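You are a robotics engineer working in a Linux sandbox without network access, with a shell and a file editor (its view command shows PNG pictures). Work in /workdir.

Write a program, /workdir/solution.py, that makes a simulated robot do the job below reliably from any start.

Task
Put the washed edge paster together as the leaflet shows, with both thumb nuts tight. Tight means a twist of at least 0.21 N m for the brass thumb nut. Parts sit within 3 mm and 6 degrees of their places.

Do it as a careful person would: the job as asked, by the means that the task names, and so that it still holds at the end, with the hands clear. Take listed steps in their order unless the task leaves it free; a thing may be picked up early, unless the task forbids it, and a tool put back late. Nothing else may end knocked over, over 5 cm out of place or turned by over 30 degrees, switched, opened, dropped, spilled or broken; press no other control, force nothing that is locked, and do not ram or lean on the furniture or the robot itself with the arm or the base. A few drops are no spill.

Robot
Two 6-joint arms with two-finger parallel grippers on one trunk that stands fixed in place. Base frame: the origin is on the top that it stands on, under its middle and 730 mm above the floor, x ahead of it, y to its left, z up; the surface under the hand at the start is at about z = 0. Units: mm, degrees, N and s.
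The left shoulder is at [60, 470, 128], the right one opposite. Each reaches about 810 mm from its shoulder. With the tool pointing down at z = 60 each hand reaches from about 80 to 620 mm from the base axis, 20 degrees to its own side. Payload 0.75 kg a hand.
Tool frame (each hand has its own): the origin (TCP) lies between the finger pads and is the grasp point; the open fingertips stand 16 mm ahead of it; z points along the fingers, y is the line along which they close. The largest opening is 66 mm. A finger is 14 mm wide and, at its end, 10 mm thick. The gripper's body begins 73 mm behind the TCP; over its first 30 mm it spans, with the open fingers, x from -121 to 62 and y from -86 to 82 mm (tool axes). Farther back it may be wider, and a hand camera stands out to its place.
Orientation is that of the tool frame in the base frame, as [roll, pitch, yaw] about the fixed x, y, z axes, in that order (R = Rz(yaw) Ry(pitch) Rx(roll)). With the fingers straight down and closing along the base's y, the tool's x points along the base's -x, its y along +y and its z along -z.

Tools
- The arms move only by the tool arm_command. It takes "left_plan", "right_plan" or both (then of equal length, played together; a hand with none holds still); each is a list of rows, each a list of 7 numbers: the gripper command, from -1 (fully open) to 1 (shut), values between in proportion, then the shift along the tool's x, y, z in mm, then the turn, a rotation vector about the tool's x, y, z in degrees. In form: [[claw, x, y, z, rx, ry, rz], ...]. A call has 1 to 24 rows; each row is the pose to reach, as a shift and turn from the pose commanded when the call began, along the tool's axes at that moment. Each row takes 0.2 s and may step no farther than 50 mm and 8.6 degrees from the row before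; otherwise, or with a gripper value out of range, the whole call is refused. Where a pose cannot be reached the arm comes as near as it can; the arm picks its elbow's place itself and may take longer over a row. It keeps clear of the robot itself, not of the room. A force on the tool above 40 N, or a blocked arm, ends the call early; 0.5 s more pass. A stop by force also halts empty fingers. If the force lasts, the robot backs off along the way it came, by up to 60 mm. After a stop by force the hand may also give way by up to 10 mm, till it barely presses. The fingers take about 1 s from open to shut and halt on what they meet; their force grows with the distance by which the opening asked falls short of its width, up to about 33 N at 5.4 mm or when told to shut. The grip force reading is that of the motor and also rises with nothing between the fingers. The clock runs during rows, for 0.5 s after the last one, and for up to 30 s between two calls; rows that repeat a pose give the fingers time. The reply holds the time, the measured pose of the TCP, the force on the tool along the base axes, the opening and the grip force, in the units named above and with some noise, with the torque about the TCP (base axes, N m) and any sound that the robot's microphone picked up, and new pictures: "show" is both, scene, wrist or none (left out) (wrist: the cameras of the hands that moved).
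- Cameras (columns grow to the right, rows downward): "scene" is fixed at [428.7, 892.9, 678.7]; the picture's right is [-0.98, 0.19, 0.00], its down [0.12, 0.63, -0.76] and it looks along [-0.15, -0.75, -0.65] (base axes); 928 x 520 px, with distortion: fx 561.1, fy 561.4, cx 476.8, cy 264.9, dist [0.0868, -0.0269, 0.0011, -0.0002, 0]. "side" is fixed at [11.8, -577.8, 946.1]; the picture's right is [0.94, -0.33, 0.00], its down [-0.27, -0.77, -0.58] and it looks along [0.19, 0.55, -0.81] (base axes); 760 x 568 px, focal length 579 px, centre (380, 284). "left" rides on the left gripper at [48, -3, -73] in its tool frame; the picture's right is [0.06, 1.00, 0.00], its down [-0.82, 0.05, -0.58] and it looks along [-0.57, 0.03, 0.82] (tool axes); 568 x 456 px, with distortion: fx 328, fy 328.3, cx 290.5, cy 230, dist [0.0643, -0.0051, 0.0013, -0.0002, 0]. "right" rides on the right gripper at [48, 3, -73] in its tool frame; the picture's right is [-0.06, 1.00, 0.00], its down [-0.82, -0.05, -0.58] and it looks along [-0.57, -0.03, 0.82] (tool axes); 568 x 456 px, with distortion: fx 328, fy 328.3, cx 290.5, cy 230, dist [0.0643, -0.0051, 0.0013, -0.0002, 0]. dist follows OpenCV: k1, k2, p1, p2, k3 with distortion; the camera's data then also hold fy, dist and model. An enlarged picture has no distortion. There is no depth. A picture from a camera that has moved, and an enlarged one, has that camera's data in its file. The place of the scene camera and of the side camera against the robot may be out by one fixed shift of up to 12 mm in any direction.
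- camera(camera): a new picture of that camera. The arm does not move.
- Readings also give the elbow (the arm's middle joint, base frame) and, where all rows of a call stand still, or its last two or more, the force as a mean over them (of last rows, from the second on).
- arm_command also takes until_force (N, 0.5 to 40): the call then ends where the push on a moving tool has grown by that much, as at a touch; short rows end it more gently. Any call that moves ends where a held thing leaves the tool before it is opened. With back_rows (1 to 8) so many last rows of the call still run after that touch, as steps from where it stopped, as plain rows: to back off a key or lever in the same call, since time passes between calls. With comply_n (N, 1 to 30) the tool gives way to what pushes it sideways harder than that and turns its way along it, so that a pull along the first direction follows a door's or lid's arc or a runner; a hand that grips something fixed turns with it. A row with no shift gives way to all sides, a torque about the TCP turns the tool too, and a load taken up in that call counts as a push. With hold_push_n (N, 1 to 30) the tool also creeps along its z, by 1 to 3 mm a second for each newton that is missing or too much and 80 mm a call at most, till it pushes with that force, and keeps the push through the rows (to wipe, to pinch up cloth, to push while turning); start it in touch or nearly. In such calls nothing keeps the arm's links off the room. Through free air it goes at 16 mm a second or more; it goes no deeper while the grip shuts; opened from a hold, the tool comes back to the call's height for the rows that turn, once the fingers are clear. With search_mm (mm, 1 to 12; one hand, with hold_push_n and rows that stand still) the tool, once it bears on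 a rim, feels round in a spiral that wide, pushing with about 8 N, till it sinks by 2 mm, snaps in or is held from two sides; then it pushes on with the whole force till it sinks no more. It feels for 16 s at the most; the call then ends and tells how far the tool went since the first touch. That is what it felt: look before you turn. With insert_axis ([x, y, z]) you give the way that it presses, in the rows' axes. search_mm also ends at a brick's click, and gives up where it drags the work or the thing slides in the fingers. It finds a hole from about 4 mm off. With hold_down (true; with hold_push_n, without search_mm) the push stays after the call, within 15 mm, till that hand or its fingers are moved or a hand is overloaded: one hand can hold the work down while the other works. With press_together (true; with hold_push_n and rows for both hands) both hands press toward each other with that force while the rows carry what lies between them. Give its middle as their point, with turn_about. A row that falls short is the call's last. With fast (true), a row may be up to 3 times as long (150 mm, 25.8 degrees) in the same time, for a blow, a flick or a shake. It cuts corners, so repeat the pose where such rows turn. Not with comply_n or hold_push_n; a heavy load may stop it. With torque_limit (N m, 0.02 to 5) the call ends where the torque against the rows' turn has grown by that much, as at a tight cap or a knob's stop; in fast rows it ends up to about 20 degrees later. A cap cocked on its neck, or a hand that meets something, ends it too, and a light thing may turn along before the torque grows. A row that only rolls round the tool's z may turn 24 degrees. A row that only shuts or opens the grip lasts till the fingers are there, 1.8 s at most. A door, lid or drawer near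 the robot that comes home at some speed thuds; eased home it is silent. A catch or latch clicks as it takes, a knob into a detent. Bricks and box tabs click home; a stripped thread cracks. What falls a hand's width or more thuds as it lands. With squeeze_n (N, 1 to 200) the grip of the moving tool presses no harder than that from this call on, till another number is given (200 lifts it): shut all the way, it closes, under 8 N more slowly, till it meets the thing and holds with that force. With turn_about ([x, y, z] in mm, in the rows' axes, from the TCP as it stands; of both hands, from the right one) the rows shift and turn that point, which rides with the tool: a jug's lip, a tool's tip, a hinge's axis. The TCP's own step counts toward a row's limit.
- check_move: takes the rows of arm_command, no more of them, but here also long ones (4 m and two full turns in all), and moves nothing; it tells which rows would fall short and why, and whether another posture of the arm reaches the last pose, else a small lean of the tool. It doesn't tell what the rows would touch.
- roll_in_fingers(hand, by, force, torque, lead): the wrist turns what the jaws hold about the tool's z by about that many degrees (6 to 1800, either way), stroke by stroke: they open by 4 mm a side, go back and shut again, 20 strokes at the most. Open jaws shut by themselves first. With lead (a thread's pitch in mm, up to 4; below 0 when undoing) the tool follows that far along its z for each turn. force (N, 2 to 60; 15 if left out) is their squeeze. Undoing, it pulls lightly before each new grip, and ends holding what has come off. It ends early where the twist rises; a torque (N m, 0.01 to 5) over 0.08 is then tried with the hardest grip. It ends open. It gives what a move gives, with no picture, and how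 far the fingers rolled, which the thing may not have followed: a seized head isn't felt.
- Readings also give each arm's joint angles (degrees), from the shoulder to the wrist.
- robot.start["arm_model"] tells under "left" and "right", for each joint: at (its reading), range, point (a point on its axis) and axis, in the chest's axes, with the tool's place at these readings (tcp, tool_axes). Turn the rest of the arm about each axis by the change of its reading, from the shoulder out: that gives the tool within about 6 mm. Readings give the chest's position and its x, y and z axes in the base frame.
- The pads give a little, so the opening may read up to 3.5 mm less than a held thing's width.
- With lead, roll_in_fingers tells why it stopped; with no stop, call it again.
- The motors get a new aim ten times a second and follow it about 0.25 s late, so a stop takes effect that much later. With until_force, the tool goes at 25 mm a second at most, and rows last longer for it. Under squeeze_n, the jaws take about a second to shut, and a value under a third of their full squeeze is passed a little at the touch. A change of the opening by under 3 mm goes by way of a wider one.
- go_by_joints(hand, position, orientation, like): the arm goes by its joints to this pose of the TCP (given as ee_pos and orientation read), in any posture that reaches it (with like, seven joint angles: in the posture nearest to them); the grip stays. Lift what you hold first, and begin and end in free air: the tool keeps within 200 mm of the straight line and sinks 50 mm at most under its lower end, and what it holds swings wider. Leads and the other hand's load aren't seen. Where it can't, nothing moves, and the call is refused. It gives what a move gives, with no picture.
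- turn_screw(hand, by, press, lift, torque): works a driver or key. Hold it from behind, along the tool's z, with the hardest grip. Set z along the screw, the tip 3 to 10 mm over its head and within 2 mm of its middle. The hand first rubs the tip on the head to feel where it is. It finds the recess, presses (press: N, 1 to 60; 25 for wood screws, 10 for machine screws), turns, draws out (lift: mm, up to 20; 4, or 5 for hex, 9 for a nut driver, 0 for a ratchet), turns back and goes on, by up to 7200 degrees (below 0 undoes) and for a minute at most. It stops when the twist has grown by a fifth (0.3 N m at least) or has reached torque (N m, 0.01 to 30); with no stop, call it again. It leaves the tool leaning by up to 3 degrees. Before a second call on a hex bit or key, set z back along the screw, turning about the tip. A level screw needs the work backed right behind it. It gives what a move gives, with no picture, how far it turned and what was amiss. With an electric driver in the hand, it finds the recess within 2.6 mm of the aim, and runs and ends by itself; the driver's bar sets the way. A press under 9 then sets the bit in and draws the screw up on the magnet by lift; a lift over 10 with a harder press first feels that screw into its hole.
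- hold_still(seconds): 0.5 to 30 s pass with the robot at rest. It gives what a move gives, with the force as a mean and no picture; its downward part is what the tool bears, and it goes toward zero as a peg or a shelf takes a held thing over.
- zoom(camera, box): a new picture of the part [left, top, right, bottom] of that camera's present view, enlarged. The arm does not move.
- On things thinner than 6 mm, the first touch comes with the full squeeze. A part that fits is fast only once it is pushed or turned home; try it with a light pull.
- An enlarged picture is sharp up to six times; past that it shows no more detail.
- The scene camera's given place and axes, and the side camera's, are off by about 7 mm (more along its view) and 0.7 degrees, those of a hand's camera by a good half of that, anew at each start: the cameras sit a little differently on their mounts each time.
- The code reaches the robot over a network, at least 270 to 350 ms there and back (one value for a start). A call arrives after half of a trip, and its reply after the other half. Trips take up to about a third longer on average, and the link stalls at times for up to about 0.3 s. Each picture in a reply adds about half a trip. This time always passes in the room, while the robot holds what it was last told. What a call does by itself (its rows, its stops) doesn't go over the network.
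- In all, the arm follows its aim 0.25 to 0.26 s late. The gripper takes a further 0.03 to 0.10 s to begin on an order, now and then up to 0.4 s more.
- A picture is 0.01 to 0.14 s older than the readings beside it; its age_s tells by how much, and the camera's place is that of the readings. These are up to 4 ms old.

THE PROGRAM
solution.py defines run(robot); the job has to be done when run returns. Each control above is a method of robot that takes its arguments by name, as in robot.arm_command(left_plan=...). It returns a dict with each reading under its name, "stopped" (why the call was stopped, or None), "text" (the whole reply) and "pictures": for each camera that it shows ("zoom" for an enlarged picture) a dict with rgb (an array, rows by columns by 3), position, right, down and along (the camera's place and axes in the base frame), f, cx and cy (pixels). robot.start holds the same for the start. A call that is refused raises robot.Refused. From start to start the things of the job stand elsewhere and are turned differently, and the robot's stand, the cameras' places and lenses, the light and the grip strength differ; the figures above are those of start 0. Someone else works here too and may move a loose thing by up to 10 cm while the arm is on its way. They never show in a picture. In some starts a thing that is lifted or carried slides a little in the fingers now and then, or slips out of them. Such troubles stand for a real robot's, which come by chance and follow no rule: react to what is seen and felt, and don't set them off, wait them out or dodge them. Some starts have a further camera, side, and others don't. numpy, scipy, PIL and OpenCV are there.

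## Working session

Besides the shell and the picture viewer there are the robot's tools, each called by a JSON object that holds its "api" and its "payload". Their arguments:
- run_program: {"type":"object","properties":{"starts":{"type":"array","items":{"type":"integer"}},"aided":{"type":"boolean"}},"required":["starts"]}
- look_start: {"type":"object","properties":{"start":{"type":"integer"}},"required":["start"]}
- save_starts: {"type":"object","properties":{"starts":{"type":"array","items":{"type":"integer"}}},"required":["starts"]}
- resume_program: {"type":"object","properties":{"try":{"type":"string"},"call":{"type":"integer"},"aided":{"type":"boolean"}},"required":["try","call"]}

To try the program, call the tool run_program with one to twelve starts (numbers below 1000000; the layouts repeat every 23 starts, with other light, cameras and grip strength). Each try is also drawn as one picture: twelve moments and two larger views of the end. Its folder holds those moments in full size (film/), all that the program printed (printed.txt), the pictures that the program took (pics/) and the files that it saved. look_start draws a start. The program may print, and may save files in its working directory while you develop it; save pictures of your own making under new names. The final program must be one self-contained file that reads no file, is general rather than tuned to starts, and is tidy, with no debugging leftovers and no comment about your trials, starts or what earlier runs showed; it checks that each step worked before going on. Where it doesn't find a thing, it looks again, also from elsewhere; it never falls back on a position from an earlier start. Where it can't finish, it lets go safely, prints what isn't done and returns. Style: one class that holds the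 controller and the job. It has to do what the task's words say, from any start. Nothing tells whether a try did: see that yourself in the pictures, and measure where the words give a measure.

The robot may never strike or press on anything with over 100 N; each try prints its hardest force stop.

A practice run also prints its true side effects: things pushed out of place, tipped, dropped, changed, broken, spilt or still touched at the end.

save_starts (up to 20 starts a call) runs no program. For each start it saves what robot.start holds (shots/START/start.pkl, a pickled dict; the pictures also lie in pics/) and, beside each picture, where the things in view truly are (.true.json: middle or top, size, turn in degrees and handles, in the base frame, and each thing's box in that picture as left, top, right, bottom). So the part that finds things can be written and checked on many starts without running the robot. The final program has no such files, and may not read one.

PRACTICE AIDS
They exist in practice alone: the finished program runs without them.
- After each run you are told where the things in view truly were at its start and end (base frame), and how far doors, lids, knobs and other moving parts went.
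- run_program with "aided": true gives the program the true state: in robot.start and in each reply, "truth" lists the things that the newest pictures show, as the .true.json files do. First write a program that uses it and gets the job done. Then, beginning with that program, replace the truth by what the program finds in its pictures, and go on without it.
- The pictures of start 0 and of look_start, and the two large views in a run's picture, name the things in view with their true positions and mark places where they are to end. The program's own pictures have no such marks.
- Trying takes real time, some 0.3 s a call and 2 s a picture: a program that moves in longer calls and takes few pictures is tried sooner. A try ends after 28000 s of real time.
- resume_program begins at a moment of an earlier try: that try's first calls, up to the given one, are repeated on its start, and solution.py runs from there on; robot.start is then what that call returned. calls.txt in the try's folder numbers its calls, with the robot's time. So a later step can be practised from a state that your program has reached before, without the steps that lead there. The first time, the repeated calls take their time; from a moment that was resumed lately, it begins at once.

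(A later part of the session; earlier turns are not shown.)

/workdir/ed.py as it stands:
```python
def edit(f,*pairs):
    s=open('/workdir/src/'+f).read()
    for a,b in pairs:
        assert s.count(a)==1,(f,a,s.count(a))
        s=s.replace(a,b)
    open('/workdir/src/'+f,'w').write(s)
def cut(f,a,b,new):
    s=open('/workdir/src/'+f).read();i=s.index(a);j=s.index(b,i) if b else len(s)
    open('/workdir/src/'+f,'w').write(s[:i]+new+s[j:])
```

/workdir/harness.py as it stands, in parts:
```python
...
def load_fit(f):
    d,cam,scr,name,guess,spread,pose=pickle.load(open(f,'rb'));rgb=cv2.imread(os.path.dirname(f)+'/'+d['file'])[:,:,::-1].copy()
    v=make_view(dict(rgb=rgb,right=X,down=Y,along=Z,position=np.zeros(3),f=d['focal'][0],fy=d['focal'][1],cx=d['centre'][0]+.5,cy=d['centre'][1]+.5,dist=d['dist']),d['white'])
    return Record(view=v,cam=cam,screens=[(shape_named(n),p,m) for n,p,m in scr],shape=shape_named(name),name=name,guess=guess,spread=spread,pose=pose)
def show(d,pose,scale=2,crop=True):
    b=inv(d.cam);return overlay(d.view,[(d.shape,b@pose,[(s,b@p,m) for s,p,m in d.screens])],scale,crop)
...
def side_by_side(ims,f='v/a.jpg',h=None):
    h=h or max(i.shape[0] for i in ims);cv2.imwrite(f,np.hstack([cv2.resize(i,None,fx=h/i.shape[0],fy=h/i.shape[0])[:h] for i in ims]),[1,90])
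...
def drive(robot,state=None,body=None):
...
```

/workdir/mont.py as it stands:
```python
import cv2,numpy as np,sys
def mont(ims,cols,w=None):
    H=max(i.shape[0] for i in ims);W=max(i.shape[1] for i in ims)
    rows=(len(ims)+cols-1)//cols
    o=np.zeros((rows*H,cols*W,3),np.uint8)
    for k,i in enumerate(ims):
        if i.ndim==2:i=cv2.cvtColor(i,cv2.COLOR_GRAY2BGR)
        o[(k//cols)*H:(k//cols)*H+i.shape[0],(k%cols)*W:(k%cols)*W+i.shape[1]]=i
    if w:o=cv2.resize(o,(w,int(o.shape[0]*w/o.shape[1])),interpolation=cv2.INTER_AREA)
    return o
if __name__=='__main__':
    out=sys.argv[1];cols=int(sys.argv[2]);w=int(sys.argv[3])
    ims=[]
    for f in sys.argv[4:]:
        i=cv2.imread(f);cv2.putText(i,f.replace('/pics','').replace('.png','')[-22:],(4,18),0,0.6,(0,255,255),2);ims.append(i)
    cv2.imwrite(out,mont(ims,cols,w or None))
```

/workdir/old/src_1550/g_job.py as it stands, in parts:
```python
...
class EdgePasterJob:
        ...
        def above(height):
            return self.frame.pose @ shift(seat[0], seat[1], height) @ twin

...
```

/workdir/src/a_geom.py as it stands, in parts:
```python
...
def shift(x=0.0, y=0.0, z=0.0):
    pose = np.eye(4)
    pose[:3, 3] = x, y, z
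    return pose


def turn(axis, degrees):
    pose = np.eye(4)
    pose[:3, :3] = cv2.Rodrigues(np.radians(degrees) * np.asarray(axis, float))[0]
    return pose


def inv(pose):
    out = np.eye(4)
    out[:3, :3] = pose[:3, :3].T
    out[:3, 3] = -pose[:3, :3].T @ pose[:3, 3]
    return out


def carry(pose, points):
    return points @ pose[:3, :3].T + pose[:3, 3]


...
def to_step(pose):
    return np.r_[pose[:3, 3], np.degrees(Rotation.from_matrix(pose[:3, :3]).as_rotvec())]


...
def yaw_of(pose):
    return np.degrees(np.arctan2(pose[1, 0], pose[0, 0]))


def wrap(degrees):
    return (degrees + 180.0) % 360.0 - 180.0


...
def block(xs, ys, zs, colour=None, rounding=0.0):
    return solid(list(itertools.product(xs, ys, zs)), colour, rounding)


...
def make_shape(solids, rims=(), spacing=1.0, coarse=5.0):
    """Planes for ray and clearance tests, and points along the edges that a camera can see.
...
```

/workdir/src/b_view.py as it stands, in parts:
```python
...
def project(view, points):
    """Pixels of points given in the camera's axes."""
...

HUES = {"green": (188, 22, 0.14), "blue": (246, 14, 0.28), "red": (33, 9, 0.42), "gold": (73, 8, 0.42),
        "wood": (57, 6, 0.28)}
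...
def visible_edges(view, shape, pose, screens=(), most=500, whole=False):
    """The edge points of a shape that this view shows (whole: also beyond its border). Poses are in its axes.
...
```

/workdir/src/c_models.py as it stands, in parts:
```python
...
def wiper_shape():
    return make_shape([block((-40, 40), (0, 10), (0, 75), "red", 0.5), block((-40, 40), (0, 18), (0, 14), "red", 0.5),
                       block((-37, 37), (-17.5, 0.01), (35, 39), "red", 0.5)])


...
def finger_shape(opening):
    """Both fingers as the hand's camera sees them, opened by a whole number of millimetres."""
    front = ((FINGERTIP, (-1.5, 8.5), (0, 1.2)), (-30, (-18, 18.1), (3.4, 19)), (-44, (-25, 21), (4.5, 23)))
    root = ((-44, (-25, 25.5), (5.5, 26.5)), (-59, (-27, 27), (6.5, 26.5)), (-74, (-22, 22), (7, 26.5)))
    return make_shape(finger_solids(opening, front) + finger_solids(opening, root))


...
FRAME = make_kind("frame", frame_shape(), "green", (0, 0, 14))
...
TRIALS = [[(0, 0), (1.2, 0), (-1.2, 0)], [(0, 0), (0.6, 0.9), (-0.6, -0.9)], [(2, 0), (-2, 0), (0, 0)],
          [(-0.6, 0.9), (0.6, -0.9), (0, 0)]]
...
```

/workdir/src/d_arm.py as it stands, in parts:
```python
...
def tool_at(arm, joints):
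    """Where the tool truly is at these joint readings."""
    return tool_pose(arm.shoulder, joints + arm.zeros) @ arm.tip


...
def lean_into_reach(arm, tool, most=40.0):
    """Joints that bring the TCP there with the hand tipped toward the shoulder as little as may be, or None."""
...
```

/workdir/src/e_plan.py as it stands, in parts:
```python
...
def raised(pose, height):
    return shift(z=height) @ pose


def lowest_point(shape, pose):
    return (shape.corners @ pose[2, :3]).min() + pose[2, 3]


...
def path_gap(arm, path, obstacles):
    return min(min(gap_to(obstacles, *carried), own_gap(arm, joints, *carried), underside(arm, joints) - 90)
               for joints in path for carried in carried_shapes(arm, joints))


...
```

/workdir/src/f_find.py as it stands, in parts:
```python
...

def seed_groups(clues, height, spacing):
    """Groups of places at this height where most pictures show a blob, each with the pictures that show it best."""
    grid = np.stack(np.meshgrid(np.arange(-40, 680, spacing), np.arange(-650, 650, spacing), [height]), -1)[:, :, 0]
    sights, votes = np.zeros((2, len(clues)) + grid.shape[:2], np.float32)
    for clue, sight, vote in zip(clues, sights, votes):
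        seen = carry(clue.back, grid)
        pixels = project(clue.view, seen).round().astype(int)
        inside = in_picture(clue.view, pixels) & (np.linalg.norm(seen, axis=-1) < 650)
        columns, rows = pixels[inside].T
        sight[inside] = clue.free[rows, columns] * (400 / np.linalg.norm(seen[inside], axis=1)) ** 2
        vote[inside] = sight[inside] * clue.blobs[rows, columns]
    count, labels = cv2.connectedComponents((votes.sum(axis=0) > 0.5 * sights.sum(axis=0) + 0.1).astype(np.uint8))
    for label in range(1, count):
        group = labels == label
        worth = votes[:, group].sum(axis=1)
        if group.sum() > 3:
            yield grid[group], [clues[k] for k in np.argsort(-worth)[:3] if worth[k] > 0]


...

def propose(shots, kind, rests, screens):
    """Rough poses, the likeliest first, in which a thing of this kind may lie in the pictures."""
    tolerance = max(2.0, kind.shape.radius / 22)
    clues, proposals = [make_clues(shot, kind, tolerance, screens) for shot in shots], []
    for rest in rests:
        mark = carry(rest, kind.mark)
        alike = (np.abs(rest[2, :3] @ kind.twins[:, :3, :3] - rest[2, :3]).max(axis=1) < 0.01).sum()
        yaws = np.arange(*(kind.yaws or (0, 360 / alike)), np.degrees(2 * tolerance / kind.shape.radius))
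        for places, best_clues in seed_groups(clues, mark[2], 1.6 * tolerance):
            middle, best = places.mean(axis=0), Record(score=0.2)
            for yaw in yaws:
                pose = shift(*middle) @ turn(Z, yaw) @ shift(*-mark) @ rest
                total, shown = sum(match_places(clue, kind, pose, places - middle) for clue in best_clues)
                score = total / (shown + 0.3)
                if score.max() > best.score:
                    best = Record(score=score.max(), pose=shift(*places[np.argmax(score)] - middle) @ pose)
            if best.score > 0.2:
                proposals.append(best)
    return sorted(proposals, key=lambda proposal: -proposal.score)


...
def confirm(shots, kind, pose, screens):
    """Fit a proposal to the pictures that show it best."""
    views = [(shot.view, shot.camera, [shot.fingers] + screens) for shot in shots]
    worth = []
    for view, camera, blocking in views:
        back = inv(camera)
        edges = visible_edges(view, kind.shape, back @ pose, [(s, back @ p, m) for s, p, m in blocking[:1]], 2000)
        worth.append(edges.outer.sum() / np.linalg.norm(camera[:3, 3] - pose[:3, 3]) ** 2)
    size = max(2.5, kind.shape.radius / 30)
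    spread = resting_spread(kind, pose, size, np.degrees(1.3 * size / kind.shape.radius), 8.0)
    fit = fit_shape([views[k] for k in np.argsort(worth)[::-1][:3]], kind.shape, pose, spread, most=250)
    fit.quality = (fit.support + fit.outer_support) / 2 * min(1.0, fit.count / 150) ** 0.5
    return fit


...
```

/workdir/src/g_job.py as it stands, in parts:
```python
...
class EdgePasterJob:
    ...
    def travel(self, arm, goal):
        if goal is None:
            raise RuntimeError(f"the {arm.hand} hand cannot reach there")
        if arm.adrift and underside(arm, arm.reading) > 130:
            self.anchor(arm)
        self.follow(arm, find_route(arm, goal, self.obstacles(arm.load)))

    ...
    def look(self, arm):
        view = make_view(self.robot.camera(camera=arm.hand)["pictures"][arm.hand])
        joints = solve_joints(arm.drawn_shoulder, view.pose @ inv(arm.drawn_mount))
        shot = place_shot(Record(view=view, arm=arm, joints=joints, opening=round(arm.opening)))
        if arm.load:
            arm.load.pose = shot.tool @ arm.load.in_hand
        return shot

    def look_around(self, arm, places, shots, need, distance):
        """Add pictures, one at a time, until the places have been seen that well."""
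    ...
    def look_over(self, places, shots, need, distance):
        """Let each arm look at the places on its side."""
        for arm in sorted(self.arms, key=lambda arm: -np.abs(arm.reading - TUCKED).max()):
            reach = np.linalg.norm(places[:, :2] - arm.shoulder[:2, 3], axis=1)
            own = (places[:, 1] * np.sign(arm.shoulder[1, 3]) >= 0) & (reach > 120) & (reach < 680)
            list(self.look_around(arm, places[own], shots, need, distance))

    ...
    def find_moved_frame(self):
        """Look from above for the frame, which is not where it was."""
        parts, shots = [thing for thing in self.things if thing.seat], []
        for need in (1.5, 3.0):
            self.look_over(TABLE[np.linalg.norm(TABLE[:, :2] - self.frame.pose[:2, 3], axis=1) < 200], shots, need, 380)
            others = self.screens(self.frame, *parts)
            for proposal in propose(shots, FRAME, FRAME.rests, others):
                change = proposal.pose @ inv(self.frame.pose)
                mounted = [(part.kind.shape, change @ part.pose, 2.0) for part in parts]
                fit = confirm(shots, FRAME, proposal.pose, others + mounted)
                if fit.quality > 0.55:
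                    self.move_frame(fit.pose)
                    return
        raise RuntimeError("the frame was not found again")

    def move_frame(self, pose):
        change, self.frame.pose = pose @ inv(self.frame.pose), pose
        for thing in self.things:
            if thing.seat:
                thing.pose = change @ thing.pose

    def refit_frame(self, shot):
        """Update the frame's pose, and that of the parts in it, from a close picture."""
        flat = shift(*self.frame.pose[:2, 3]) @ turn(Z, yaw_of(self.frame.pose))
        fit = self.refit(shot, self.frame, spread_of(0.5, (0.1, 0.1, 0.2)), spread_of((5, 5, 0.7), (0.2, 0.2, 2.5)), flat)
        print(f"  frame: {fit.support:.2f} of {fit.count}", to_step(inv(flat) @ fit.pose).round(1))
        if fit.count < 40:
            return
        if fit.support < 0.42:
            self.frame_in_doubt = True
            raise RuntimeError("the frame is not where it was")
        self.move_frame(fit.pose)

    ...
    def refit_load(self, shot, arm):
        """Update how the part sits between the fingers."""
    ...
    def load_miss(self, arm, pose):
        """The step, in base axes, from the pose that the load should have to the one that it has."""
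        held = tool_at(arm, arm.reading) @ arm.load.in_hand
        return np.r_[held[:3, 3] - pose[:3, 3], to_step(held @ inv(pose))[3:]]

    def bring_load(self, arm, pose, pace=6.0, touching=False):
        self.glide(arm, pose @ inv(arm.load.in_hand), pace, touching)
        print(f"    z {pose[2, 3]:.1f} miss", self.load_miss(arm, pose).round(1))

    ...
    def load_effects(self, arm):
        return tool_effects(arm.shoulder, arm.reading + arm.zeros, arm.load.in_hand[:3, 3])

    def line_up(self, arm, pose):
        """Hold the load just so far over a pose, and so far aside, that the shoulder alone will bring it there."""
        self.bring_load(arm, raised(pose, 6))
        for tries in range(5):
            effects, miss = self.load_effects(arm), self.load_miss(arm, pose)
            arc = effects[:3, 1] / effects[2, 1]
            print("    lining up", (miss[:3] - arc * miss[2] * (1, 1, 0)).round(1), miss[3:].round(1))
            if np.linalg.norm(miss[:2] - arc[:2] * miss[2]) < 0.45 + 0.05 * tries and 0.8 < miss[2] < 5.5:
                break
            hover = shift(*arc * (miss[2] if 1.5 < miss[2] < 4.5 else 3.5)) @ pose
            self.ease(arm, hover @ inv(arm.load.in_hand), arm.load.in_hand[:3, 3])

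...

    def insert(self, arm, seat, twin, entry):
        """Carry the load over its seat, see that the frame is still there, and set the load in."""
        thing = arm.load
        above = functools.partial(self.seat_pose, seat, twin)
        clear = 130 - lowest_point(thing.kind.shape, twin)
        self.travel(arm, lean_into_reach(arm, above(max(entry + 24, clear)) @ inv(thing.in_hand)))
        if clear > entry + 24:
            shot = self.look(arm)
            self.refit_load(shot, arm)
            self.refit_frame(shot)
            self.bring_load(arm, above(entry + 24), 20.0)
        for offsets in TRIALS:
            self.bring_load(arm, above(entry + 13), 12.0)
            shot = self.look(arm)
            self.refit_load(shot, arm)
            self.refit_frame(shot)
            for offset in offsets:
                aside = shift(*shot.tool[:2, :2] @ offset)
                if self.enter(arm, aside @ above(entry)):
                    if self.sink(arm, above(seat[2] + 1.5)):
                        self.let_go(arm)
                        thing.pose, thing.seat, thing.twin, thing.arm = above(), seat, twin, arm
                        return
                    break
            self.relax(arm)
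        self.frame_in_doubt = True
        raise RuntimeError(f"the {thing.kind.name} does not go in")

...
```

```bash
cd /workdir; cut -c1-130 runs/030_start47/log.txt | grep -v "frame: \|    z " | head -150
```

```text
wiper: left hand, cost 1.1, to the frame
[1]  wiper: 0.93 of 391 [ 1.6  0.2  0.   0.  -0.1 -0.1]
  at the part [ 0.7 -0.7 -0.2  0.   0.   0.1]
  closed to 8.9 on 10
[2][3]  held wiper: 0.83 of 307 [-1.1  0.1 -0.3 -0.3 -0.7 -0.1] 8.9
[4][5]  held wiper: 0.80 of 290 [-0.8 -0.1 -0.1  0.1  0.8  0.3] 8.9
    lining up [-0.7  1.4  6.1] [-0.  -0.2 -0.1]
    lining up [0.2 0.6 1.8] [ 0.4 -0.  -0. ]
    lining up [-0.1  1.1  0.7] [0.2 0.  0. ]
    lining up [-0.8  0.7  2.3] [0.  0.2 0.1]
    lining up [ 0.3 -0.1  4.7] [-0.2 -0.1  0.1]
    dip 4.5 0.0 z 25.6 [ 0.7 -0.5  0.7  0.1 -0.   0. ]
    dip 4 3.5 z 25.6 [ 0.7 -1.3  0.1  0.2 -0.4  0.1]
RESULT (0, 0) False False [-0.6  1.4 12.1 -0.1  0.4  0.1]
[8][9]  held wiper: 0.79 of 308 [-0.2  0.1 -0.  -0.1  0.9 -0.3] 8.9
    lining up [-0.2  2.   5.1] [ 0.2 -0.2 -0.3]
    lining up [-0.1 -0.2  2.6] [ 0.1  0.2 -0.2]
    dip 4.5 0.0 z 25.7 [ 0.5 -1.2  1.1  0.1  0.1 -0.2]
    dip 4 3.5 z 25.7 [ 0.7 -1.6  0.9  0.1 -0.1 -0.1]
RESULT (0, 0) False False [-0.5  1.6 12.9 -0.1  0.1 -0.1]
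[12][13]  held wiper: 0.83 of 301 [-0.4 -0.1 -0.1 -0.1  0.6  0.3] 8.9
    lining up [ 0.4 -0.2  8.3] [-0.4 -0.4 -0.1]
    lining up [ 0.2 -0.3  5.5] [-0.2 -0.2  0.1]
    dip 4.5 0.0 z 25.6 [-1.5  0.5 -5.1  0.8  0.2 -0. ]
RESULT (0, 0) True True [ 1.9  0.1  1.4  0.1 -0.2 -0.2]
[16][17]  held wiper: 0.83 of 298 [ 0.4 -0.   0.1  0.1 -0.5 -0. ] 8.9
    lining up [-0.6  2.   6.1] [ 0.3  0.2 -0.1]
    lining up [-0.1  1.   3.1] [-0.  -0.1 -0.1]
    lining up [-0.1  0.6  2.8] [ 0.  -0.1 -0.1]
    lining up [-0.2  0.6  2.8] [ 0.  -0.1 -0.1]
    lining up [ 0.1 -0.4  2.5] [-0.  -0.1 -0.1]
    dip 4.5 0.0 z 25.6 [ 0.2 -0.9  1.   0.2 -0.  -0. ]
    dip 4 3.5 z 25.6 [ 0.6 -1.8  0.6  0.3 -0.3 -0.5]
RESULT (0, 0) False False [-0.4  1.9 12.6 -0.3  0.3 -0.5]
[20][21]  held wiper: 0.80 of 316 [-0.3  0.1  0.1 -0.1  0.7 -0.2] 8.9
    lining up [-1.   2.   5.6] [ 0.3 -0.2 -0.2]
    lining up [-2.4  1.  -0.2] [ 0.6  0.5 -0.3]
    lining up [-1.2 -0.5  0.6] [ 0.2  0.2 -0.2]
    lining up [-0.2 -1.2  3.5] [-0.3 -0.1 -0.1]
    lining up [0.2 0.1 3.4] [-0.1 -0.1  0.1]
    dip 4.5 0.0 z 26.0 [-0.3  0.7  1.   0.4 -0.   0.1]
    dip 4 3.5 z 26.0 [-0.8  1.1  0.7  0.8 -0.1  0.1]
RESULT (1.2, 0) False False [-0.6 -1.1 12.7 -0.8  0.2  0.1]
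[24][25]  held wiper: 0.81 of 310 [-0.1 -0.1  0.   0.1  0.5  0. ] 8.9
    lining up [0.9 2.9 9.2] [ 0.2 -0.2 -0.2]
    lining up [-0.5  1.6  0.4] [ 0.4  0.2 -0.2]
    lining up [-2.   0.5  1.7] [ 0.2  0.4 -0. ]
    lining up [1.3 0.2 1.6] [ 0.1 -0.2 -0. ]
    lining up [ 0.4 -0.7  2.1] [-0.1 -0.   0. ]
    dip 4.5 0.0 z 25.5 [-0.4  0.1 -4.7  0.6  0.3 -0. ]
RESULT (-1.2, 0) True True [ 1.3  0.   1.4 -0.1  0.  -0.1]
[28][29]  held wiper: 0.77 of 318 [-0.  -0.  -0.   0.1  0.  -0.1] 8.9
    lining up [-1.2  1.6  6.2] [-0.  -0.  -0.4]
    lining up [0.6 0.3 2.8] [-0.  -0.  -0.2]
    lining up [ 0.8 -0.2  2.6] [-0.1 -0.1  0.1]
    lining up [ 1.1 -0.8  1.7] [-0.1 -0.1  0.1]
    lining up [ 1.1 -0.8  1.6] [-0.1 -0.1  0.1]
    dip 4.5 0.0 z 25.5 [ 0.4 -0.1  1.2  0.2 -0.1  0. ]
    dip 4 3.5 z 25.5 [ 0.9 -1.9  0.5  0.1 -0.4  0.1]
RESULT (1.2, 0) False False [-1.9  2.  12.5 -0.1  0.4  0.1]
[32][33]  held wiper: 0.80 of 320 [ 0.   0.1  0.1 -0.1  0.4  0. ] 8.9
    lining up [-0.9  1.9  5.5] [ 0.3 -0.1  0. ]
    lining up [-0.9  1.2  4.9] [ 0.1  0.  -0. ]
    lining up [0.6 0.7 5.8] [-0.4 -0.3  0. ]
    lining up [0.6 1.5 3.1] [ 0.1 -0.2 -0. ]
    lining up [0.9 1.1 2.2] [ 0.2 -0.2 -0. ]
    dip 4.5 0.0 z 25.7 [-1.5  1.2 -4.6  0.8  0.5 -0. ]
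RESULT (-1.2, 0) True True [ 1.9  0.5  1.   0.1  0.1 -0.2]
[36][37]  held wiper: 0.81 of 311 [ 0.1 -0.1 -0.1  0.  -0.1  0.1] 8.9
    lining up [-0.5  4.8  1.4] [0.8 0.2 0.2]
    lining up [0.2 2.7 1.3] [ 0.4  0.1 -0.1]
    lining up [-0.  -0.8  3.5] [-0.2  0.2 -0.1]
    lining up [1.2 0.5 3.7] [ 0.  -0.  -0.1]
    lining up [-0.2 -0.3  3.8] [-0.1  0.3 -0.2]
    dip 4.5 0.0 z 25.6 [-1.7 -0.5 -2.   0.4  0.5 -0.2]
    dip 4 3.5 z 25.6 [-2.1  0.9 -6.5  1.   0.7 -0. ]
RESULT (0, 1) True True [ 1.8  0.1  1.5  0.2 -0.1 -0.3]
[40][41]  held wiper: 0.81 of 303 [-1.8  0.1  0.6  0.   1.7 -0.3] 8.9
    lining up [ 0.4 -0.6  8.5] [-0.5 -0.1  0.1]
    lining up [-0.1  1.5  2.6] [0.1 0.1 0. ]
    lining up [-0.1  1.2  1.5] [ 0.1  0.1 -0.2]
    lining up [0.  1.1 1.5] [ 0.1  0.1 -0.2]
    lining up [0.4 0.3 2.6] [ 0.1  0.1 -0.2]
    dip 4.5 0.0 z 25.4 [ 0.6 -0.5  1.6  0.2  0.1 -0.1]
    dip 4 3.5 z 25.4 [ 1.  -0.9  1.3  0.2 -0.1 -0.1]
RESULT (0, -1) False False [-0.9  0.  13.3 -0.2  0.1 -0.1]
[44][45]  held wiper: 0.80 of 313 [ 0.   0.   0.1 -0.1  0.1  0.1] 8.9
    lining up [-0.6  1.8  6.4] [ 0. -0.  0.]
    lining up [-0.7  1.8  1.7] [0.3 0.1 0.1]
    lining up [ 0.3 -1.2  1.4] [-0.3 -0.1 -0.4]
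    lining up [-0.1 -0.6  1.4] [-0.2  0.  -0.4]
    lining up [0.9 0.7 3.3] [ 0.2 -0.2  0.1]
    dip 4.5 0.0 z 25.4 [ 1.4 -1.8  1.1 -0.  -0.2 -0.1]
    dip 4 3.5 z 25.4 [ 1.2 -1.7  0.4  0.1 -0.3  0.1]
RESULT (0, 0) False False [-1.   1.8 12.4 -0.1  0.3  0.1]
[48][49]  held wiper: 0.85 of 294 [ 0.9 -0.1  0.1 -0.  -1.4  0.3] 8.9
    lining up [-0.9  1.5  4.2] [ 0.2  0.1 -0. ]
    lining up [-0.6  0.7  4.1] [ 0.1 -0.1 -0.1]
    lining up [-0.4  0.2  3.7] [ 0.  -0.1 -0.1]
    dip 4.5 0.0 z 25.5 [ 0.4  0.4 -0.5  0.5 -0.1 -0.1]
    dip 4 3.5 z 25.5 [-0.   0.7 -0.8  0.6 -0.2 -0.1]
RESULT (0, 0) False False [-0.1 -0.7 11.2 -0.6  0.3 -0.1]
```

```bash
cd /workdir; cat > t30.py <<'EOF'
exec(open('/workdir/harness.py').read())
ims=[]
for run,n in (('029_start47',24),('030_start47',2),('030_start47',4)):
    d=load_fit(f'runs/{run}/f/fit{n:03d}.pkl');b=inv(d.cam);im=show(d,d.pose,5,False)
    px=project(d.view,carry(b@d.pose,d.shape.corners));c=px[np.argmin(px[:,1])]
    x0=int(np.clip(c[0]-85,0,400))*5;ims.append(im[0:5*110,x0:x0+5*130]);print(d.name,(b@d.pose)[:3,3])
side_by_side(ims)
EOF
python3 t30.py; grep -o "\[[0-9]*\]RES [a-z0-9]*" runs/029_start47/log.txt | tr '\n' ' '
```

```text
wiper [ -4.46 -50.48 153.16]
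wiper [ -3.92 -44.38 146.57]
wiper [ -4.11 -44.48 146.35]
[3]RES same [5]RES j4 [7]RES j4 [9]RES j3 [11]RES j3 [13]RES j2 [15]RES j2 [17]RES j1 [19]RES jaws26 [21]RES h30 [23]RES h18 [25]RES h8 [27]RES h1 [29]RES closed [31]RES opened [33]RES up [35]RES wide 
```

View /workdir/v/a.jpg

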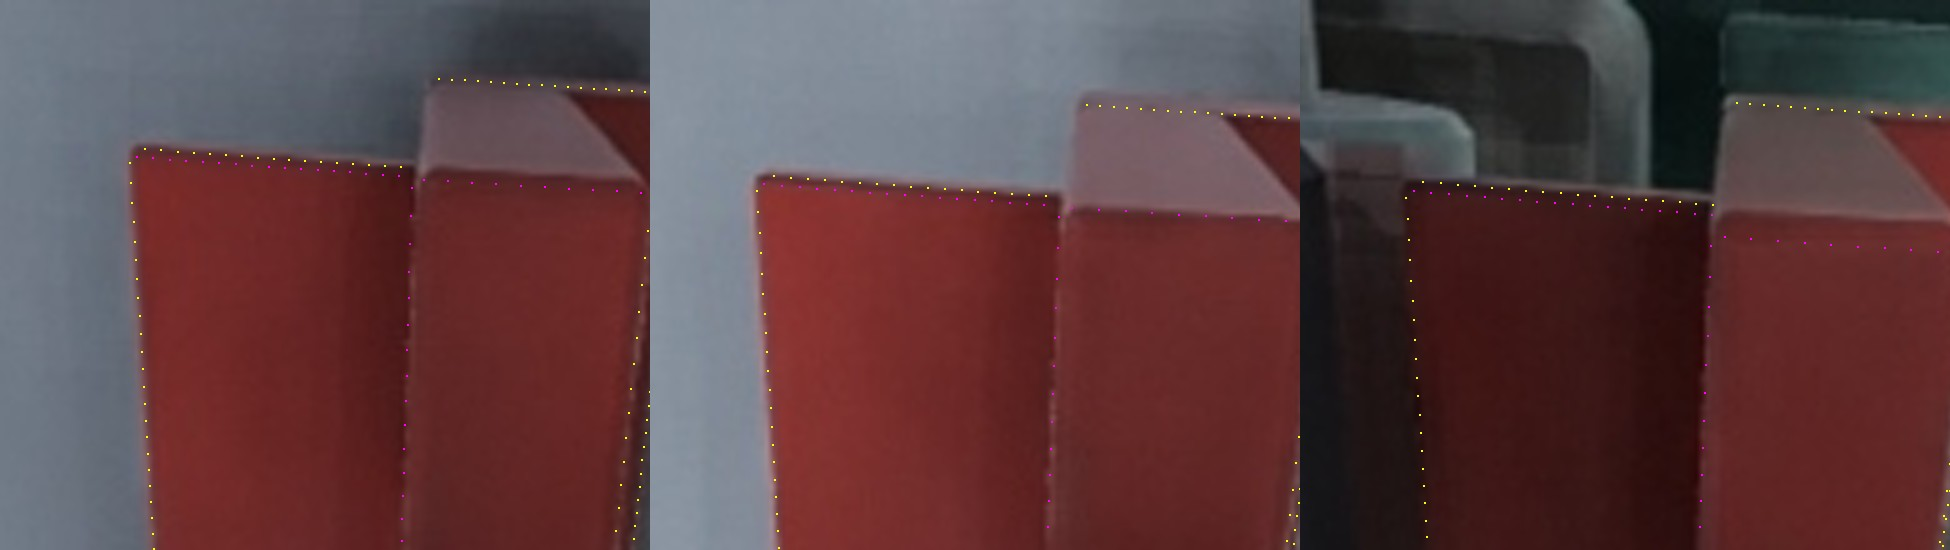

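```bash
cd /workdir; cat > e1.py <<'EOF'
from ed import *
edit('b_view.py',) if 0 else None
import glob
for f in ('a_geom.py','b_view.py'):
    if '"red": (33, 9, 0.42)' in open('src/'+f).read(): edit(f,('"red": (33, 9, 0.42)','"red": (33, 9, 0.28)'))
edit('c_models.py',('''    return make_shape([block((-40, 40), (0, 10), (0, 75), "red", 0.5), block((-40, 40), (0, 18), (0, 14), "red", 0.5),''',
 '''    return make_shape([block((-40, 40), (0, 10), (0, 75), "red", 1.2), block((-40, 40), (0, 18), (0, 14), "red", 1.2),'''))
edit('f_find.py',('def seed_groups(clues, height, spacing):','def seed_groups(clues, height, spacing, most):'),
 ('for k in np.argsort(-worth)[:3] if','for k in np.argsort(-worth)[:most] if'),
 ('seed_groups(clues, mark[2], 1.6 * tolerance):','seed_groups(clues, mark[2], 1.6 * tolerance, pictures_for(kind)):'),
 ('[views[k] for k in np.argsort(worth)[::-1][:3]], kind.shape, pose, spread, most=250)','[views[k] for k in np.argsort(worth)[::-1][:pictures_for(kind)]], kind.shape, pose, spread, most=250)'),
 ('def propose(shots','''def pictures_for(kind):
    """How many pictures it takes to show all of a thing."""
    return max(3, int(kind.shape.radius / 28))


def propose(shots'''))
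edit('g_job.py',
 ('            list(self.look_around(arm, places[own], shots, need, distance))','            if own.any():\n                list(self.look_around(arm, places[own], shots, need, distance))'),
 ('''            for proposal in propose(shots, FRAME, FRAME.rests, others):
                change = proposal.pose @ inv(self.frame.pose)
                mounted = [(part.kind.shape, change @ part.pose, 2.0) for part in parts]
                fit = confirm(shots, FRAME, proposal.pose, others + mounted)
                if fit.quality > 0.55:
                    self.move_frame(fit.pose)
                    return
''','''            fits = []
            for pose in [self.frame.pose] + [proposal.pose for proposal in propose(shots, FRAME, FRAME.rests, others)[:3]]:
                mounted = [(part.kind.shape, pose @ inv(self.frame.pose) @ part.pose, 2.0) for part in parts]
                fits.append(confirm(shots, FRAME, pose, others + mounted))
            best = max(fits, key=lambda fit: fit.quality)
            print("  frame again:", [round(fit.quality, 2) for fit in fits], to_step(inv(self.frame.pose) @ best.pose).round(1))
            if best.quality > 0.55:
                self.move_frame(flattened(best.pose))
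                return
'''),
 ('        flat = shift(*self.frame.pose[:2, 3]) @ turn(Z, yaw_of(self.frame.pose))\n','        flat = flattened(self.frame.pose)\n'),
 ('''        self.bring_load(arm, raised(pose, 6))
        for tries in range(5):
            effects, miss = self.load_effects(arm), self.load_miss(arm, pose)
            arc = effects[:3, 1] / effects[2, 1]
''','''        effects = self.load_effects(arm)
        arc = effects[:3, 1] / effects[2, 1]
        self.bring_load(arm, shift(*5 * arc) @ pose)
        for tries in range(5):
            miss = self.load_miss(arm, pose)
'''),
 ('''    def insert(self, arm''','''    def vantage(self, arm, tool):
        """A posture level with this pose of the tool, and near it, from which edges of the frame show both ways."""
        options, obstacles = [], self.obstacles(arm.load)
        for offset in ((0, 0), (40, 0), (40, 40), (40, -40), (80, 0), (80, 50), (80, -50), (0, 60), (0, -60)):
            joints = lean_into_reach(arm, shift(*tool[:2, :2] @ offset) @ tool)
            if joints is None or (options and path_gap(arm, [joints], obstacles) < 20):
                continue
            there = tool_at(arm, joints)
            screens = self.screens(self.frame, arm.load) + [
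                (arm.load.kind.shape, there @ arm.load.in_hand, 0.7), (finger_shape(round(arm.opening)), there, 1.0)]
            back = inv(there @ arm.mount)
            edges = visible_edges(arm.lens, FRAME.shape, back @ self.frame.pose,
                                  [(shape, back @ pose, margin) for shape, pose, margin in screens])
            options.append((np.abs(FRAME.shape.edge.along[edges.index[edges.outer], :2]).sum(axis=0).min(), joints))
            if options[-1][0] > 35:
                break
        print("  vantage", [round(option[0]) for option in options])
        return max(options, key=lambda option: option[0], default=(0, None))[1]

    def insert(self, arm'''))
cut('g_job.py','        clear = 130 - lowest_point(thing.kind.shape, twin)','        for offsets in TRIALS','''        high = above(max(entry + 24, 132 - lowest_point(thing.kind.shape, twin)))
        self.travel(arm, self.vantage(arm, high @ inv(thing.in_hand)))
        shot = self.look(arm)
        self.refit_load(shot, arm)
        self.refit_frame(shot)
        if np.linalg.norm(self.load_miss(arm, high)[:2]) > 4:
            self.bring_load(arm, high, 20.0)
''')
edit('a_geom.py',('def wrap(degrees):','''def flattened(pose):
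    """The nearest pose that stands upright on the table."""
    return shift(*pose[:2, 3]) @ turn(Z, yaw_of(pose))


def wrap(degrees):'''))
edit('g_job.py',('''        self.travel(arm, self.vantage(arm, high @ inv(thing.in_hand)))
        shot = self.look(arm)
        self.refit_load(shot, arm)
        self.refit_frame(shot)
        if np.linalg.norm(self.load_miss(arm, high)[:2]) > 4:
            self.bring_load(arm, high, 20.0)
''','''        self.travel(arm, self.vantage(arm, above(high) @ inv(thing.in_hand)))
        shot = self.look(arm)
        self.refit_load(shot, arm)
        self.refit_frame(shot)
        if np.linalg.norm(self.load_miss(arm, above(high))[:2]) > 4:
            self.bring_load(arm, above(high), 20.0)
'''),('        high = above(max(entry + 24, 132 - lowest_point(thing.kind.shape, twin)))','        high = max(entry + 24, 132 - lowest_point(thing.kind.shape, twin))'))
EOF
python3 e1.py; export OMP_NUM_THREADS=1 OPENBLAS_NUM_THREADS=1; (python3 t13.py 0 7 9 11 15 16 > o1.txt 2>&1 & python3 t13.py 17 18 19 20 21 22 > o2.txt 2>&1; wait); cat o1.txt o2.txt; cat > solution.py <<'EOF'
exec(open('/workdir/harness.py').read())
def run(robot): drive(robot)
EOF
```

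```text
0 67s tro l1/0, bra l1/0, bra l1/0, ste Rr1/0, ste l1/5, blu l0/0, blu l2/0, rub r6/20, kee l1/0, kee r3/20, thu r1/10[l320 e87], thu r2/30[l320 e49], fee l0/0, wip l1/0
7 20s tro l0/0, bra l0/0, bra r1/10, ste r1/0, blu l0/0, blu l3/10, rub r2/10, kee r1/0, kee l3/20, thu r0/0[r320 e67], thu r2/20[l320 e88], fee l0/0, wip l1/0
9 19s tro l2/19, bra l1/10, bra Rl2/10, bra r0/0, ste r1/0, blu l1/9, blu r2/10, rub r0/0, kee r1/0, kee r1/0, thu r0/0[r320 e90], thu r1/9[r320 e49], fee r3/30, wip r2/10
11 13s tro l0/0, bra l0/0, bra l2/19, ste r1/0, blu l0/0, blu l3/19, rub r1/10, kee l1/0, kee r3/20, thu r0/9[l320 e70], thu r2/20[l320 e30], fee l1/10, wip l1/0
15 26s tro l1/0, bra l0/0, bra l3/20, ste r1/0, blu l0/0, blu r2/0, rub r1/0, kee r1/0, kee Rr2/0, kee l1/0, thu r0/0[r320 e77], thu l0/10[l320 e47], fee l0/0, wip l3/20
16 23s tro l0/0, bra l0/0, bra l2/20, ste r1/3, blu l0/0, blu l3/20, rub r1/10, kee r1/0, kee Rr3/0, kee l1/9, thu l0/0[l320 e79], thu r1/9[r320 e61], fee l0/0, wip l1/0
17 22s tro l0/0, bra l0/0, bra l2/19, ste r1/0, blu l0/0, blu r2/10, rub r0/0, kee r1/0, kee r1/0, thu r0/0[r320 e80], thu r0/0[r320 e77], fee l1/10, wip l1/0
18 25s tro r1/0, bra l2/19, bra l3/30, ste r1/0, blu l1/19, blu l4/30, rub r0/0, kee r1/0, kee r2/10, thu r0/0[r320 e89], thu r0/0[r320 e58], fee Rl0/0, fee r0/0, wip l4/20
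19 22s tro r1/10, bra l1/9, bra l3/19, ste r1/0, blu l0/10, blu r2/0, rub r2/10, kee r1/0, kee r1/0, thu r0/0[r320 e79], thu r0/9[r320 e54], fee l2/30, wip r1/0
20 17s tro r1/0, bra l0/0, bra l1/0, ste r1/3, blu l0/0, blu l2/0, rub r1/10, kee r1/0, kee r2/9, thu r0/0[r320 e77], thu r1/9[l320 e42], fee l0/0, wip l1/0
21 27s tro l0/0, bra l0/0, bra r1/10, ste r1/3, blu l2/0, blu Rl1/0, blu r0/0, rub r0/0, kee r1/0, kee r2/10, thu r0/0[r320 e89], thu r1/9[l320 e92], fee l0/0, wip l1/0
22 21s tro r2/10, bra l0/0, bra l2/20, ste r1/0, blu l0/0, blu l3/19, rub r1/10, kee l1/0, kee r1/0, thu l0/10[l320 e82], thu r0/0[r320 e65], fee l0/0, wip l1/0
```

{"api": "run_program", "payload": {"starts": [46,48,51,57], "aided": true}}

```text
start 46: the program ran to its end; ended at 1257 s after 596 calls; force stops 0; side effects: none; picture: runs/031_start46/film.png
truly, at the start (base frame, mm): edge paster frame middle [329.0, 101.0, 59.0], turned 171.0 degrees; white paste trough middle [240.0, 433.0, 13.0], turned 95.0 degrees; brass bearing middle [66.0, 139.0, 12.0], turned -67.0 degrees; blue bearing middle [450.0, 336.0, 17.0], turned 89.0 degrees; keeper plate middle [196.0, -53.0, 6.0], turned 14.0 degrees; brass bearing middle [85.0, 196.0, 12.0], turned 81.0 degrees; blue bearing middle [149.0, 157.0, 17.0], turned 165.0 degrees; keeper plate middle [455.0, -298.0, 6.0], turned 29.0 degrees; steel paste roller middle [268.0, -259.0, 34.0], turned -99.0 degrees; grey rubber roller middle [423.0, -123.0, 15.0], turned 89.0 degrees; red paste wiper middle [399.0, 522.0, 38.0], turned -144.0 degrees; yellow feed table middle [374.0, 274.0, 39.0], turned -71.0 degrees; brass thumb nut middle [316.0, -430.0, 9.0], turned 77.0 degrees; brass thumb nut middle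 [390.0, -123.0, 9.0], turned -177.0 degrees; roller cradle middle [304.0, -255.0, 18.0], turned -99.0 degrees; leaflet middle [574.0, 50.0, 133.0], turned -90.0 degrees
truly, at the end (base frame, mm): edge paster frame middle [329.0, 101.0, 59.0], turned 171.0 degrees; white paste trough middle [328.0, 93.0, 27.0], turned 171.0 degrees; brass bearing middle [250.0, 105.0, 46.0], turned -9.0 degrees; blue bearing middle [405.0, 81.0, 75.0], turned 171.0 degrees; keeper plate middle [404.0, 82.0, 99.0], turned 171.0 degrees; brass bearing middle [405.0, 81.0, 46.0], turned 171.0 degrees; blue bearing middle [250.0, 105.0, 75.0], turned 171.0 degrees; keeper plate middle [249.0, 104.0, 99.0], turned -9.0 degrees; steel paste roller middle [318.0, 95.0, 52.0], turned 171.0 degrees; grey rubber roller middle [327.0, 93.0, 86.0], turned -9.0 degrees; red paste wiper middle [322.0, 57.0, 52.0], turned 172.0 degrees; yellow feed table middle [335.0, 143.0, 53.0], turned 171.0 degrees; brass thumb nut middle [401.0, 58.0, 113.0], turned -113.0 degrees; brass thumb nut middle [247.0, 82.0, 113.0], turned -176.0 degrees; letter a block middle [273.0, 636.0, 14.0], turned -90.0 degrees; brown bag bundle middle [140.0, -650.0, 71.0], turned -90.0 degrees
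Trouble: the blue bearing is not where it was.
The edge paster is put together, and both thumb nuts are tight. 
real 970 cpu 179 calls 596

start 48: the program ran to its end; ended at 1195 s after 604 calls; force stops 0; side effects: none; picture: runs/031_start48/film.png
truly, at the start (base frame, mm): edge paster frame middle [359.0, 34.0, 59.0], turned 97.0 degrees; white paste trough middle [389.0, 228.0, 13.0], turned 122.0 degrees; brass bearing middle [229.0, 332.0, 12.0], turned -159.0 degrees; blue bearing middle [408.0, 361.0, 17.0], turned -89.0 degrees; keeper plate middle [284.0, -132.0, 6.0], turned -120.0 degrees; brass bearing middle [216.0, 210.0, 12.0], turned 4.0 degrees; blue bearing middle [113.0, 30.0, 17.0], turned -51.0 degrees; keeper plate middle [100.0, -246.0, 6.0], turned -83.0 degrees; steel paste roller middle [266.0, -376.0, 21.0], turned -91.0 degrees; grey rubber roller middle [501.0, -339.0, 15.0], turned 85.0 degrees; red paste wiper middle [195.0, 9.0, 38.0], turned -50.0 degrees; yellow feed table middle [513.0, 431.0, 39.0], turned 4.0 degrees; brass thumb nut middle [274.0, -221.0, 9.0], turned -38.0 degrees; brass thumb nut middle [375.0, -390.0, 9.0], turned 141.0 degrees; roller cradle middle [395.0, -270.0, 18.0], turned -90.0 degrees; leaflet middle [614.0, -8.0, 133.0], turned -88.0 degrees
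truly, at the end (base frame, mm): edge paster frame middle [359.0, 34.0, 59.0], turned 97.0 degrees; white paste trough middle [351.0, 33.0, 27.0], turned 97.0 degrees; brass bearing middle [361.0, -45.0, 46.0], turned 97.0 degrees; blue bearing middle [341.0, 111.0, 75.0], turned 97.0 degrees; keeper plate middle [341.0, 111.0, 99.0], turned -83.0 degrees; brass bearing middle [341.0, 111.0, 46.0], turned -83.0 degrees; blue bearing middle [361.0, -44.0, 75.0], turned 98.0 degrees; keeper plate middle [361.0, -44.0, 99.0], turned 98.0 degrees; steel paste roller middle [350.0, 44.0, 52.0], turned 97.0 degrees; grey rubber roller middle [351.0, 33.0, 86.0], turned 98.0 degrees; red paste wiper middle [315.0, 29.0, 52.0], turned 97.0 degrees; yellow feed table middle [400.0, 40.0, 53.0], turned 97.0 degrees; brass thumb nut middle [318.0, 108.0, 113.0], turned 119.0 degrees; brass thumb nut middle [339.0, -47.0, 113.0], turned -18.0 degrees; letter a block middle [323.0, 586.0, 14.0], turned -90.0 degrees; letter e block middle [255.0, 586.0, 14.0], turned -96.0 degrees
The trough does not sit right.
The edge paster is put together, and both thumb nuts are tight. 
real 881 cpu 130 calls 604

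start 51: the program ran to its end; ended at 3357 s after 1501 calls; force stops 0; side effects: none; picture: runs/031_start51/film.png
truly, at the start (base frame, mm): edge paster frame middle [311.0, -67.0, 59.0], turned -90.0 degrees; white paste trough middle [152.0, 167.0, 13.0], turned 21.0 degrees; brass bearing middle [297.0, 89.0, 12.0], turned -34.0 degrees; blue bearing middle [101.0, 340.0, 17.0], turned 12.0 degrees; keeper plate middle [218.0, -281.0, 6.0], turned -168.0 degrees; brass bearing middle [329.0, 153.0, 12.0], turned 119.0 degrees; blue bearing middle [448.0, -34.0, 17.0], turned 169.0 degrees; keeper plate middle [492.0, -416.0, 6.0], turned -128.0 degrees; steel paste roller middle [335.0, -399.0, 34.0], turned -99.0 degrees; grey rubber roller middle [526.0, -498.0, 15.0], turned -149.0 degrees; red paste wiper middle [111.0, -142.0, 38.0], turned 170.0 degrees; yellow feed table middle [520.0, 247.0, 39.0], turned 99.0 degrees; brass thumb nut middle [328.0, -248.0, 9.0], turned -122.0 degrees; brass thumb nut middle [205.0, -427.0, 9.0], turned -139.0 degrees; roller cradle middle [371.0, -394.0, 18.0], turned -99.0 degrees; leaflet middle [596.0, -82.0, 133.0], turned -88.0 degrees
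truly, at the end (base frame, mm): edge paster frame middle [311.0, -66.0, 59.0], turned -90.0 degrees; white paste trough middle [319.0, -66.0, 27.0], turned -91.0 degrees; brass bearing middle [320.0, 11.0, 46.0], turned 90.0 degrees; blue bearing middle [320.0, 12.0, 75.0], turned -90.0 degrees; keeper plate middle [318.0, -144.0, 99.0], turned -90.0 degrees; brass bearing middle [320.0, -144.0, 46.0], turned 90.0 degrees; blue bearing middle [320.0, -145.0, 75.0], turned -90.0 degrees; keeper plate middle [319.0, 11.0, 99.0], turned 90.0 degrees; steel paste roller middle [320.0, -76.0, 52.0], turned -90.0 degrees; grey rubber roller middle [320.0, -67.0, 86.0], turned -90.0 degrees; red paste wiper middle [356.0, -66.0, 52.0], turned -90.0 degrees; yellow feed table middle [269.0, -66.0, 53.0], turned -90.0 degrees; brass thumb nut middle [342.0, -144.0, 113.0], turned -137.0 degrees; brass thumb nut middle [342.0, 12.0, 113.0], turned 112.0 degrees; letter a block middle [323.0, 486.0, 14.0], turned -90.0 degrees; letter h block middle [323.0, 548.0, 14.0], turned -82.0 degrees
The rubber roller does not sit right.
The keeper plate does not sit right.
Trouble: the feed table is not where it was.
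Trouble: the feed table was not found.
Trouble: the feed table was not found.
Trouble: the feed table is not where it was.
Trouble: the feed table was not found.
Trouble: the feed table was not found. 
real 2764 cpu 867 calls 1501

start 57: the program ran to its end; ended at 1060 s after 567 calls; force stops 0; side effects: none; picture: runs/031_start57/film.png
truly, at the start (base frame, mm): edge paster frame middle [354.0, -1.0, 59.0], turned -6.0 degrees; white paste trough middle [223.0, 166.0, 13.0], turned -49.0 degrees; brass bearing middle [542.0, 319.0, 12.0], turned 68.0 degrees; blue bearing middle [200.0, 415.0, 17.0], turned -31.0 degrees; keeper plate middle [268.0, -178.0, 6.0], turned -68.0 degrees; brass bearing middle [336.0, 283.0, 12.0], turned -161.0 degrees; blue bearing middle [399.0, 318.0, 17.0], turned -1.0 degrees; keeper plate middle [128.0, 59.0, 6.0], turned -94.0 degrees; steel paste roller middle [363.0, -247.0, 34.0], turned -90.0 degrees; grey rubber roller middle [134.0, -238.0, 15.0], turned 135.0 degrees; red paste wiper middle [206.0, 293.0, 38.0], turned -3.0 degrees; yellow feed table middle [458.0, 197.0, 39.0], turned -97.0 degrees; brass thumb nut middle [76.0, -296.0, 9.0], turned -14.0 degrees; brass thumb nut middle [492.0, -316.0, 9.0], turned -3.0 degrees; roller cradle middle [398.0, -237.0, 18.0], turned -90.0 degrees; leaflet middle [619.0, 2.0, 133.0], turned -91.0 degrees
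truly, at the end (base frame, mm): edge paster frame middle [354.0, -1.0, 59.0], turned -6.0 degrees; white paste trough middle [355.0, 7.0, 27.0], turned 174.0 degrees; brass bearing middle [542.0, 319.0, 12.0], turned 68.0 degrees; blue bearing middle [200.0, 415.0, 17.0], turned -31.0 degrees; keeper plate middle [268.0, -178.0, 6.0], turned -68.0 degrees; brass bearing middle [336.0, 283.0, 12.0], turned -161.0 degrees; blue bearing middle [399.0, 318.0, 17.0], turned -1.0 degrees; keeper plate middle [128.0, 59.0, 6.0], turned -94.0 degrees; steel paste roller middle [363.0, -247.0, 34.0], turned -90.0 degrees; grey rubber roller middle [134.0, -238.0, 15.0], turned 135.0 degrees; red paste wiper middle [206.0, 293.0, 38.0], turned -3.0 degrees; yellow feed table middle [458.0, 197.0, 39.0], turned -97.0 degrees; brass thumb nut middle [76.0, -296.0, 9.0], turned -14.0 degrees; brass thumb nut middle [492.0, -316.0, 9.0], turned -3.0 degrees; brown bag bundle middle [190.0, -650.0, 71.0], turned -90.0 degrees; letter a block middle [323.0, 636.0, 14.0], turned -90.0 degrees
The trough does not sit right.
The trough does not sit right.
The trough does not sit right.
The trough does not sit right.
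The trough does not sit right.
The trough does not sit right.
The trough does not sit right.
The trough does not sit right.
Not done: trough, brass bearing, steel roller, blue bearing, rubber roller, keeper plate, thumb nut, feed table, wiper 
real 759 cpu 148 calls 567
```

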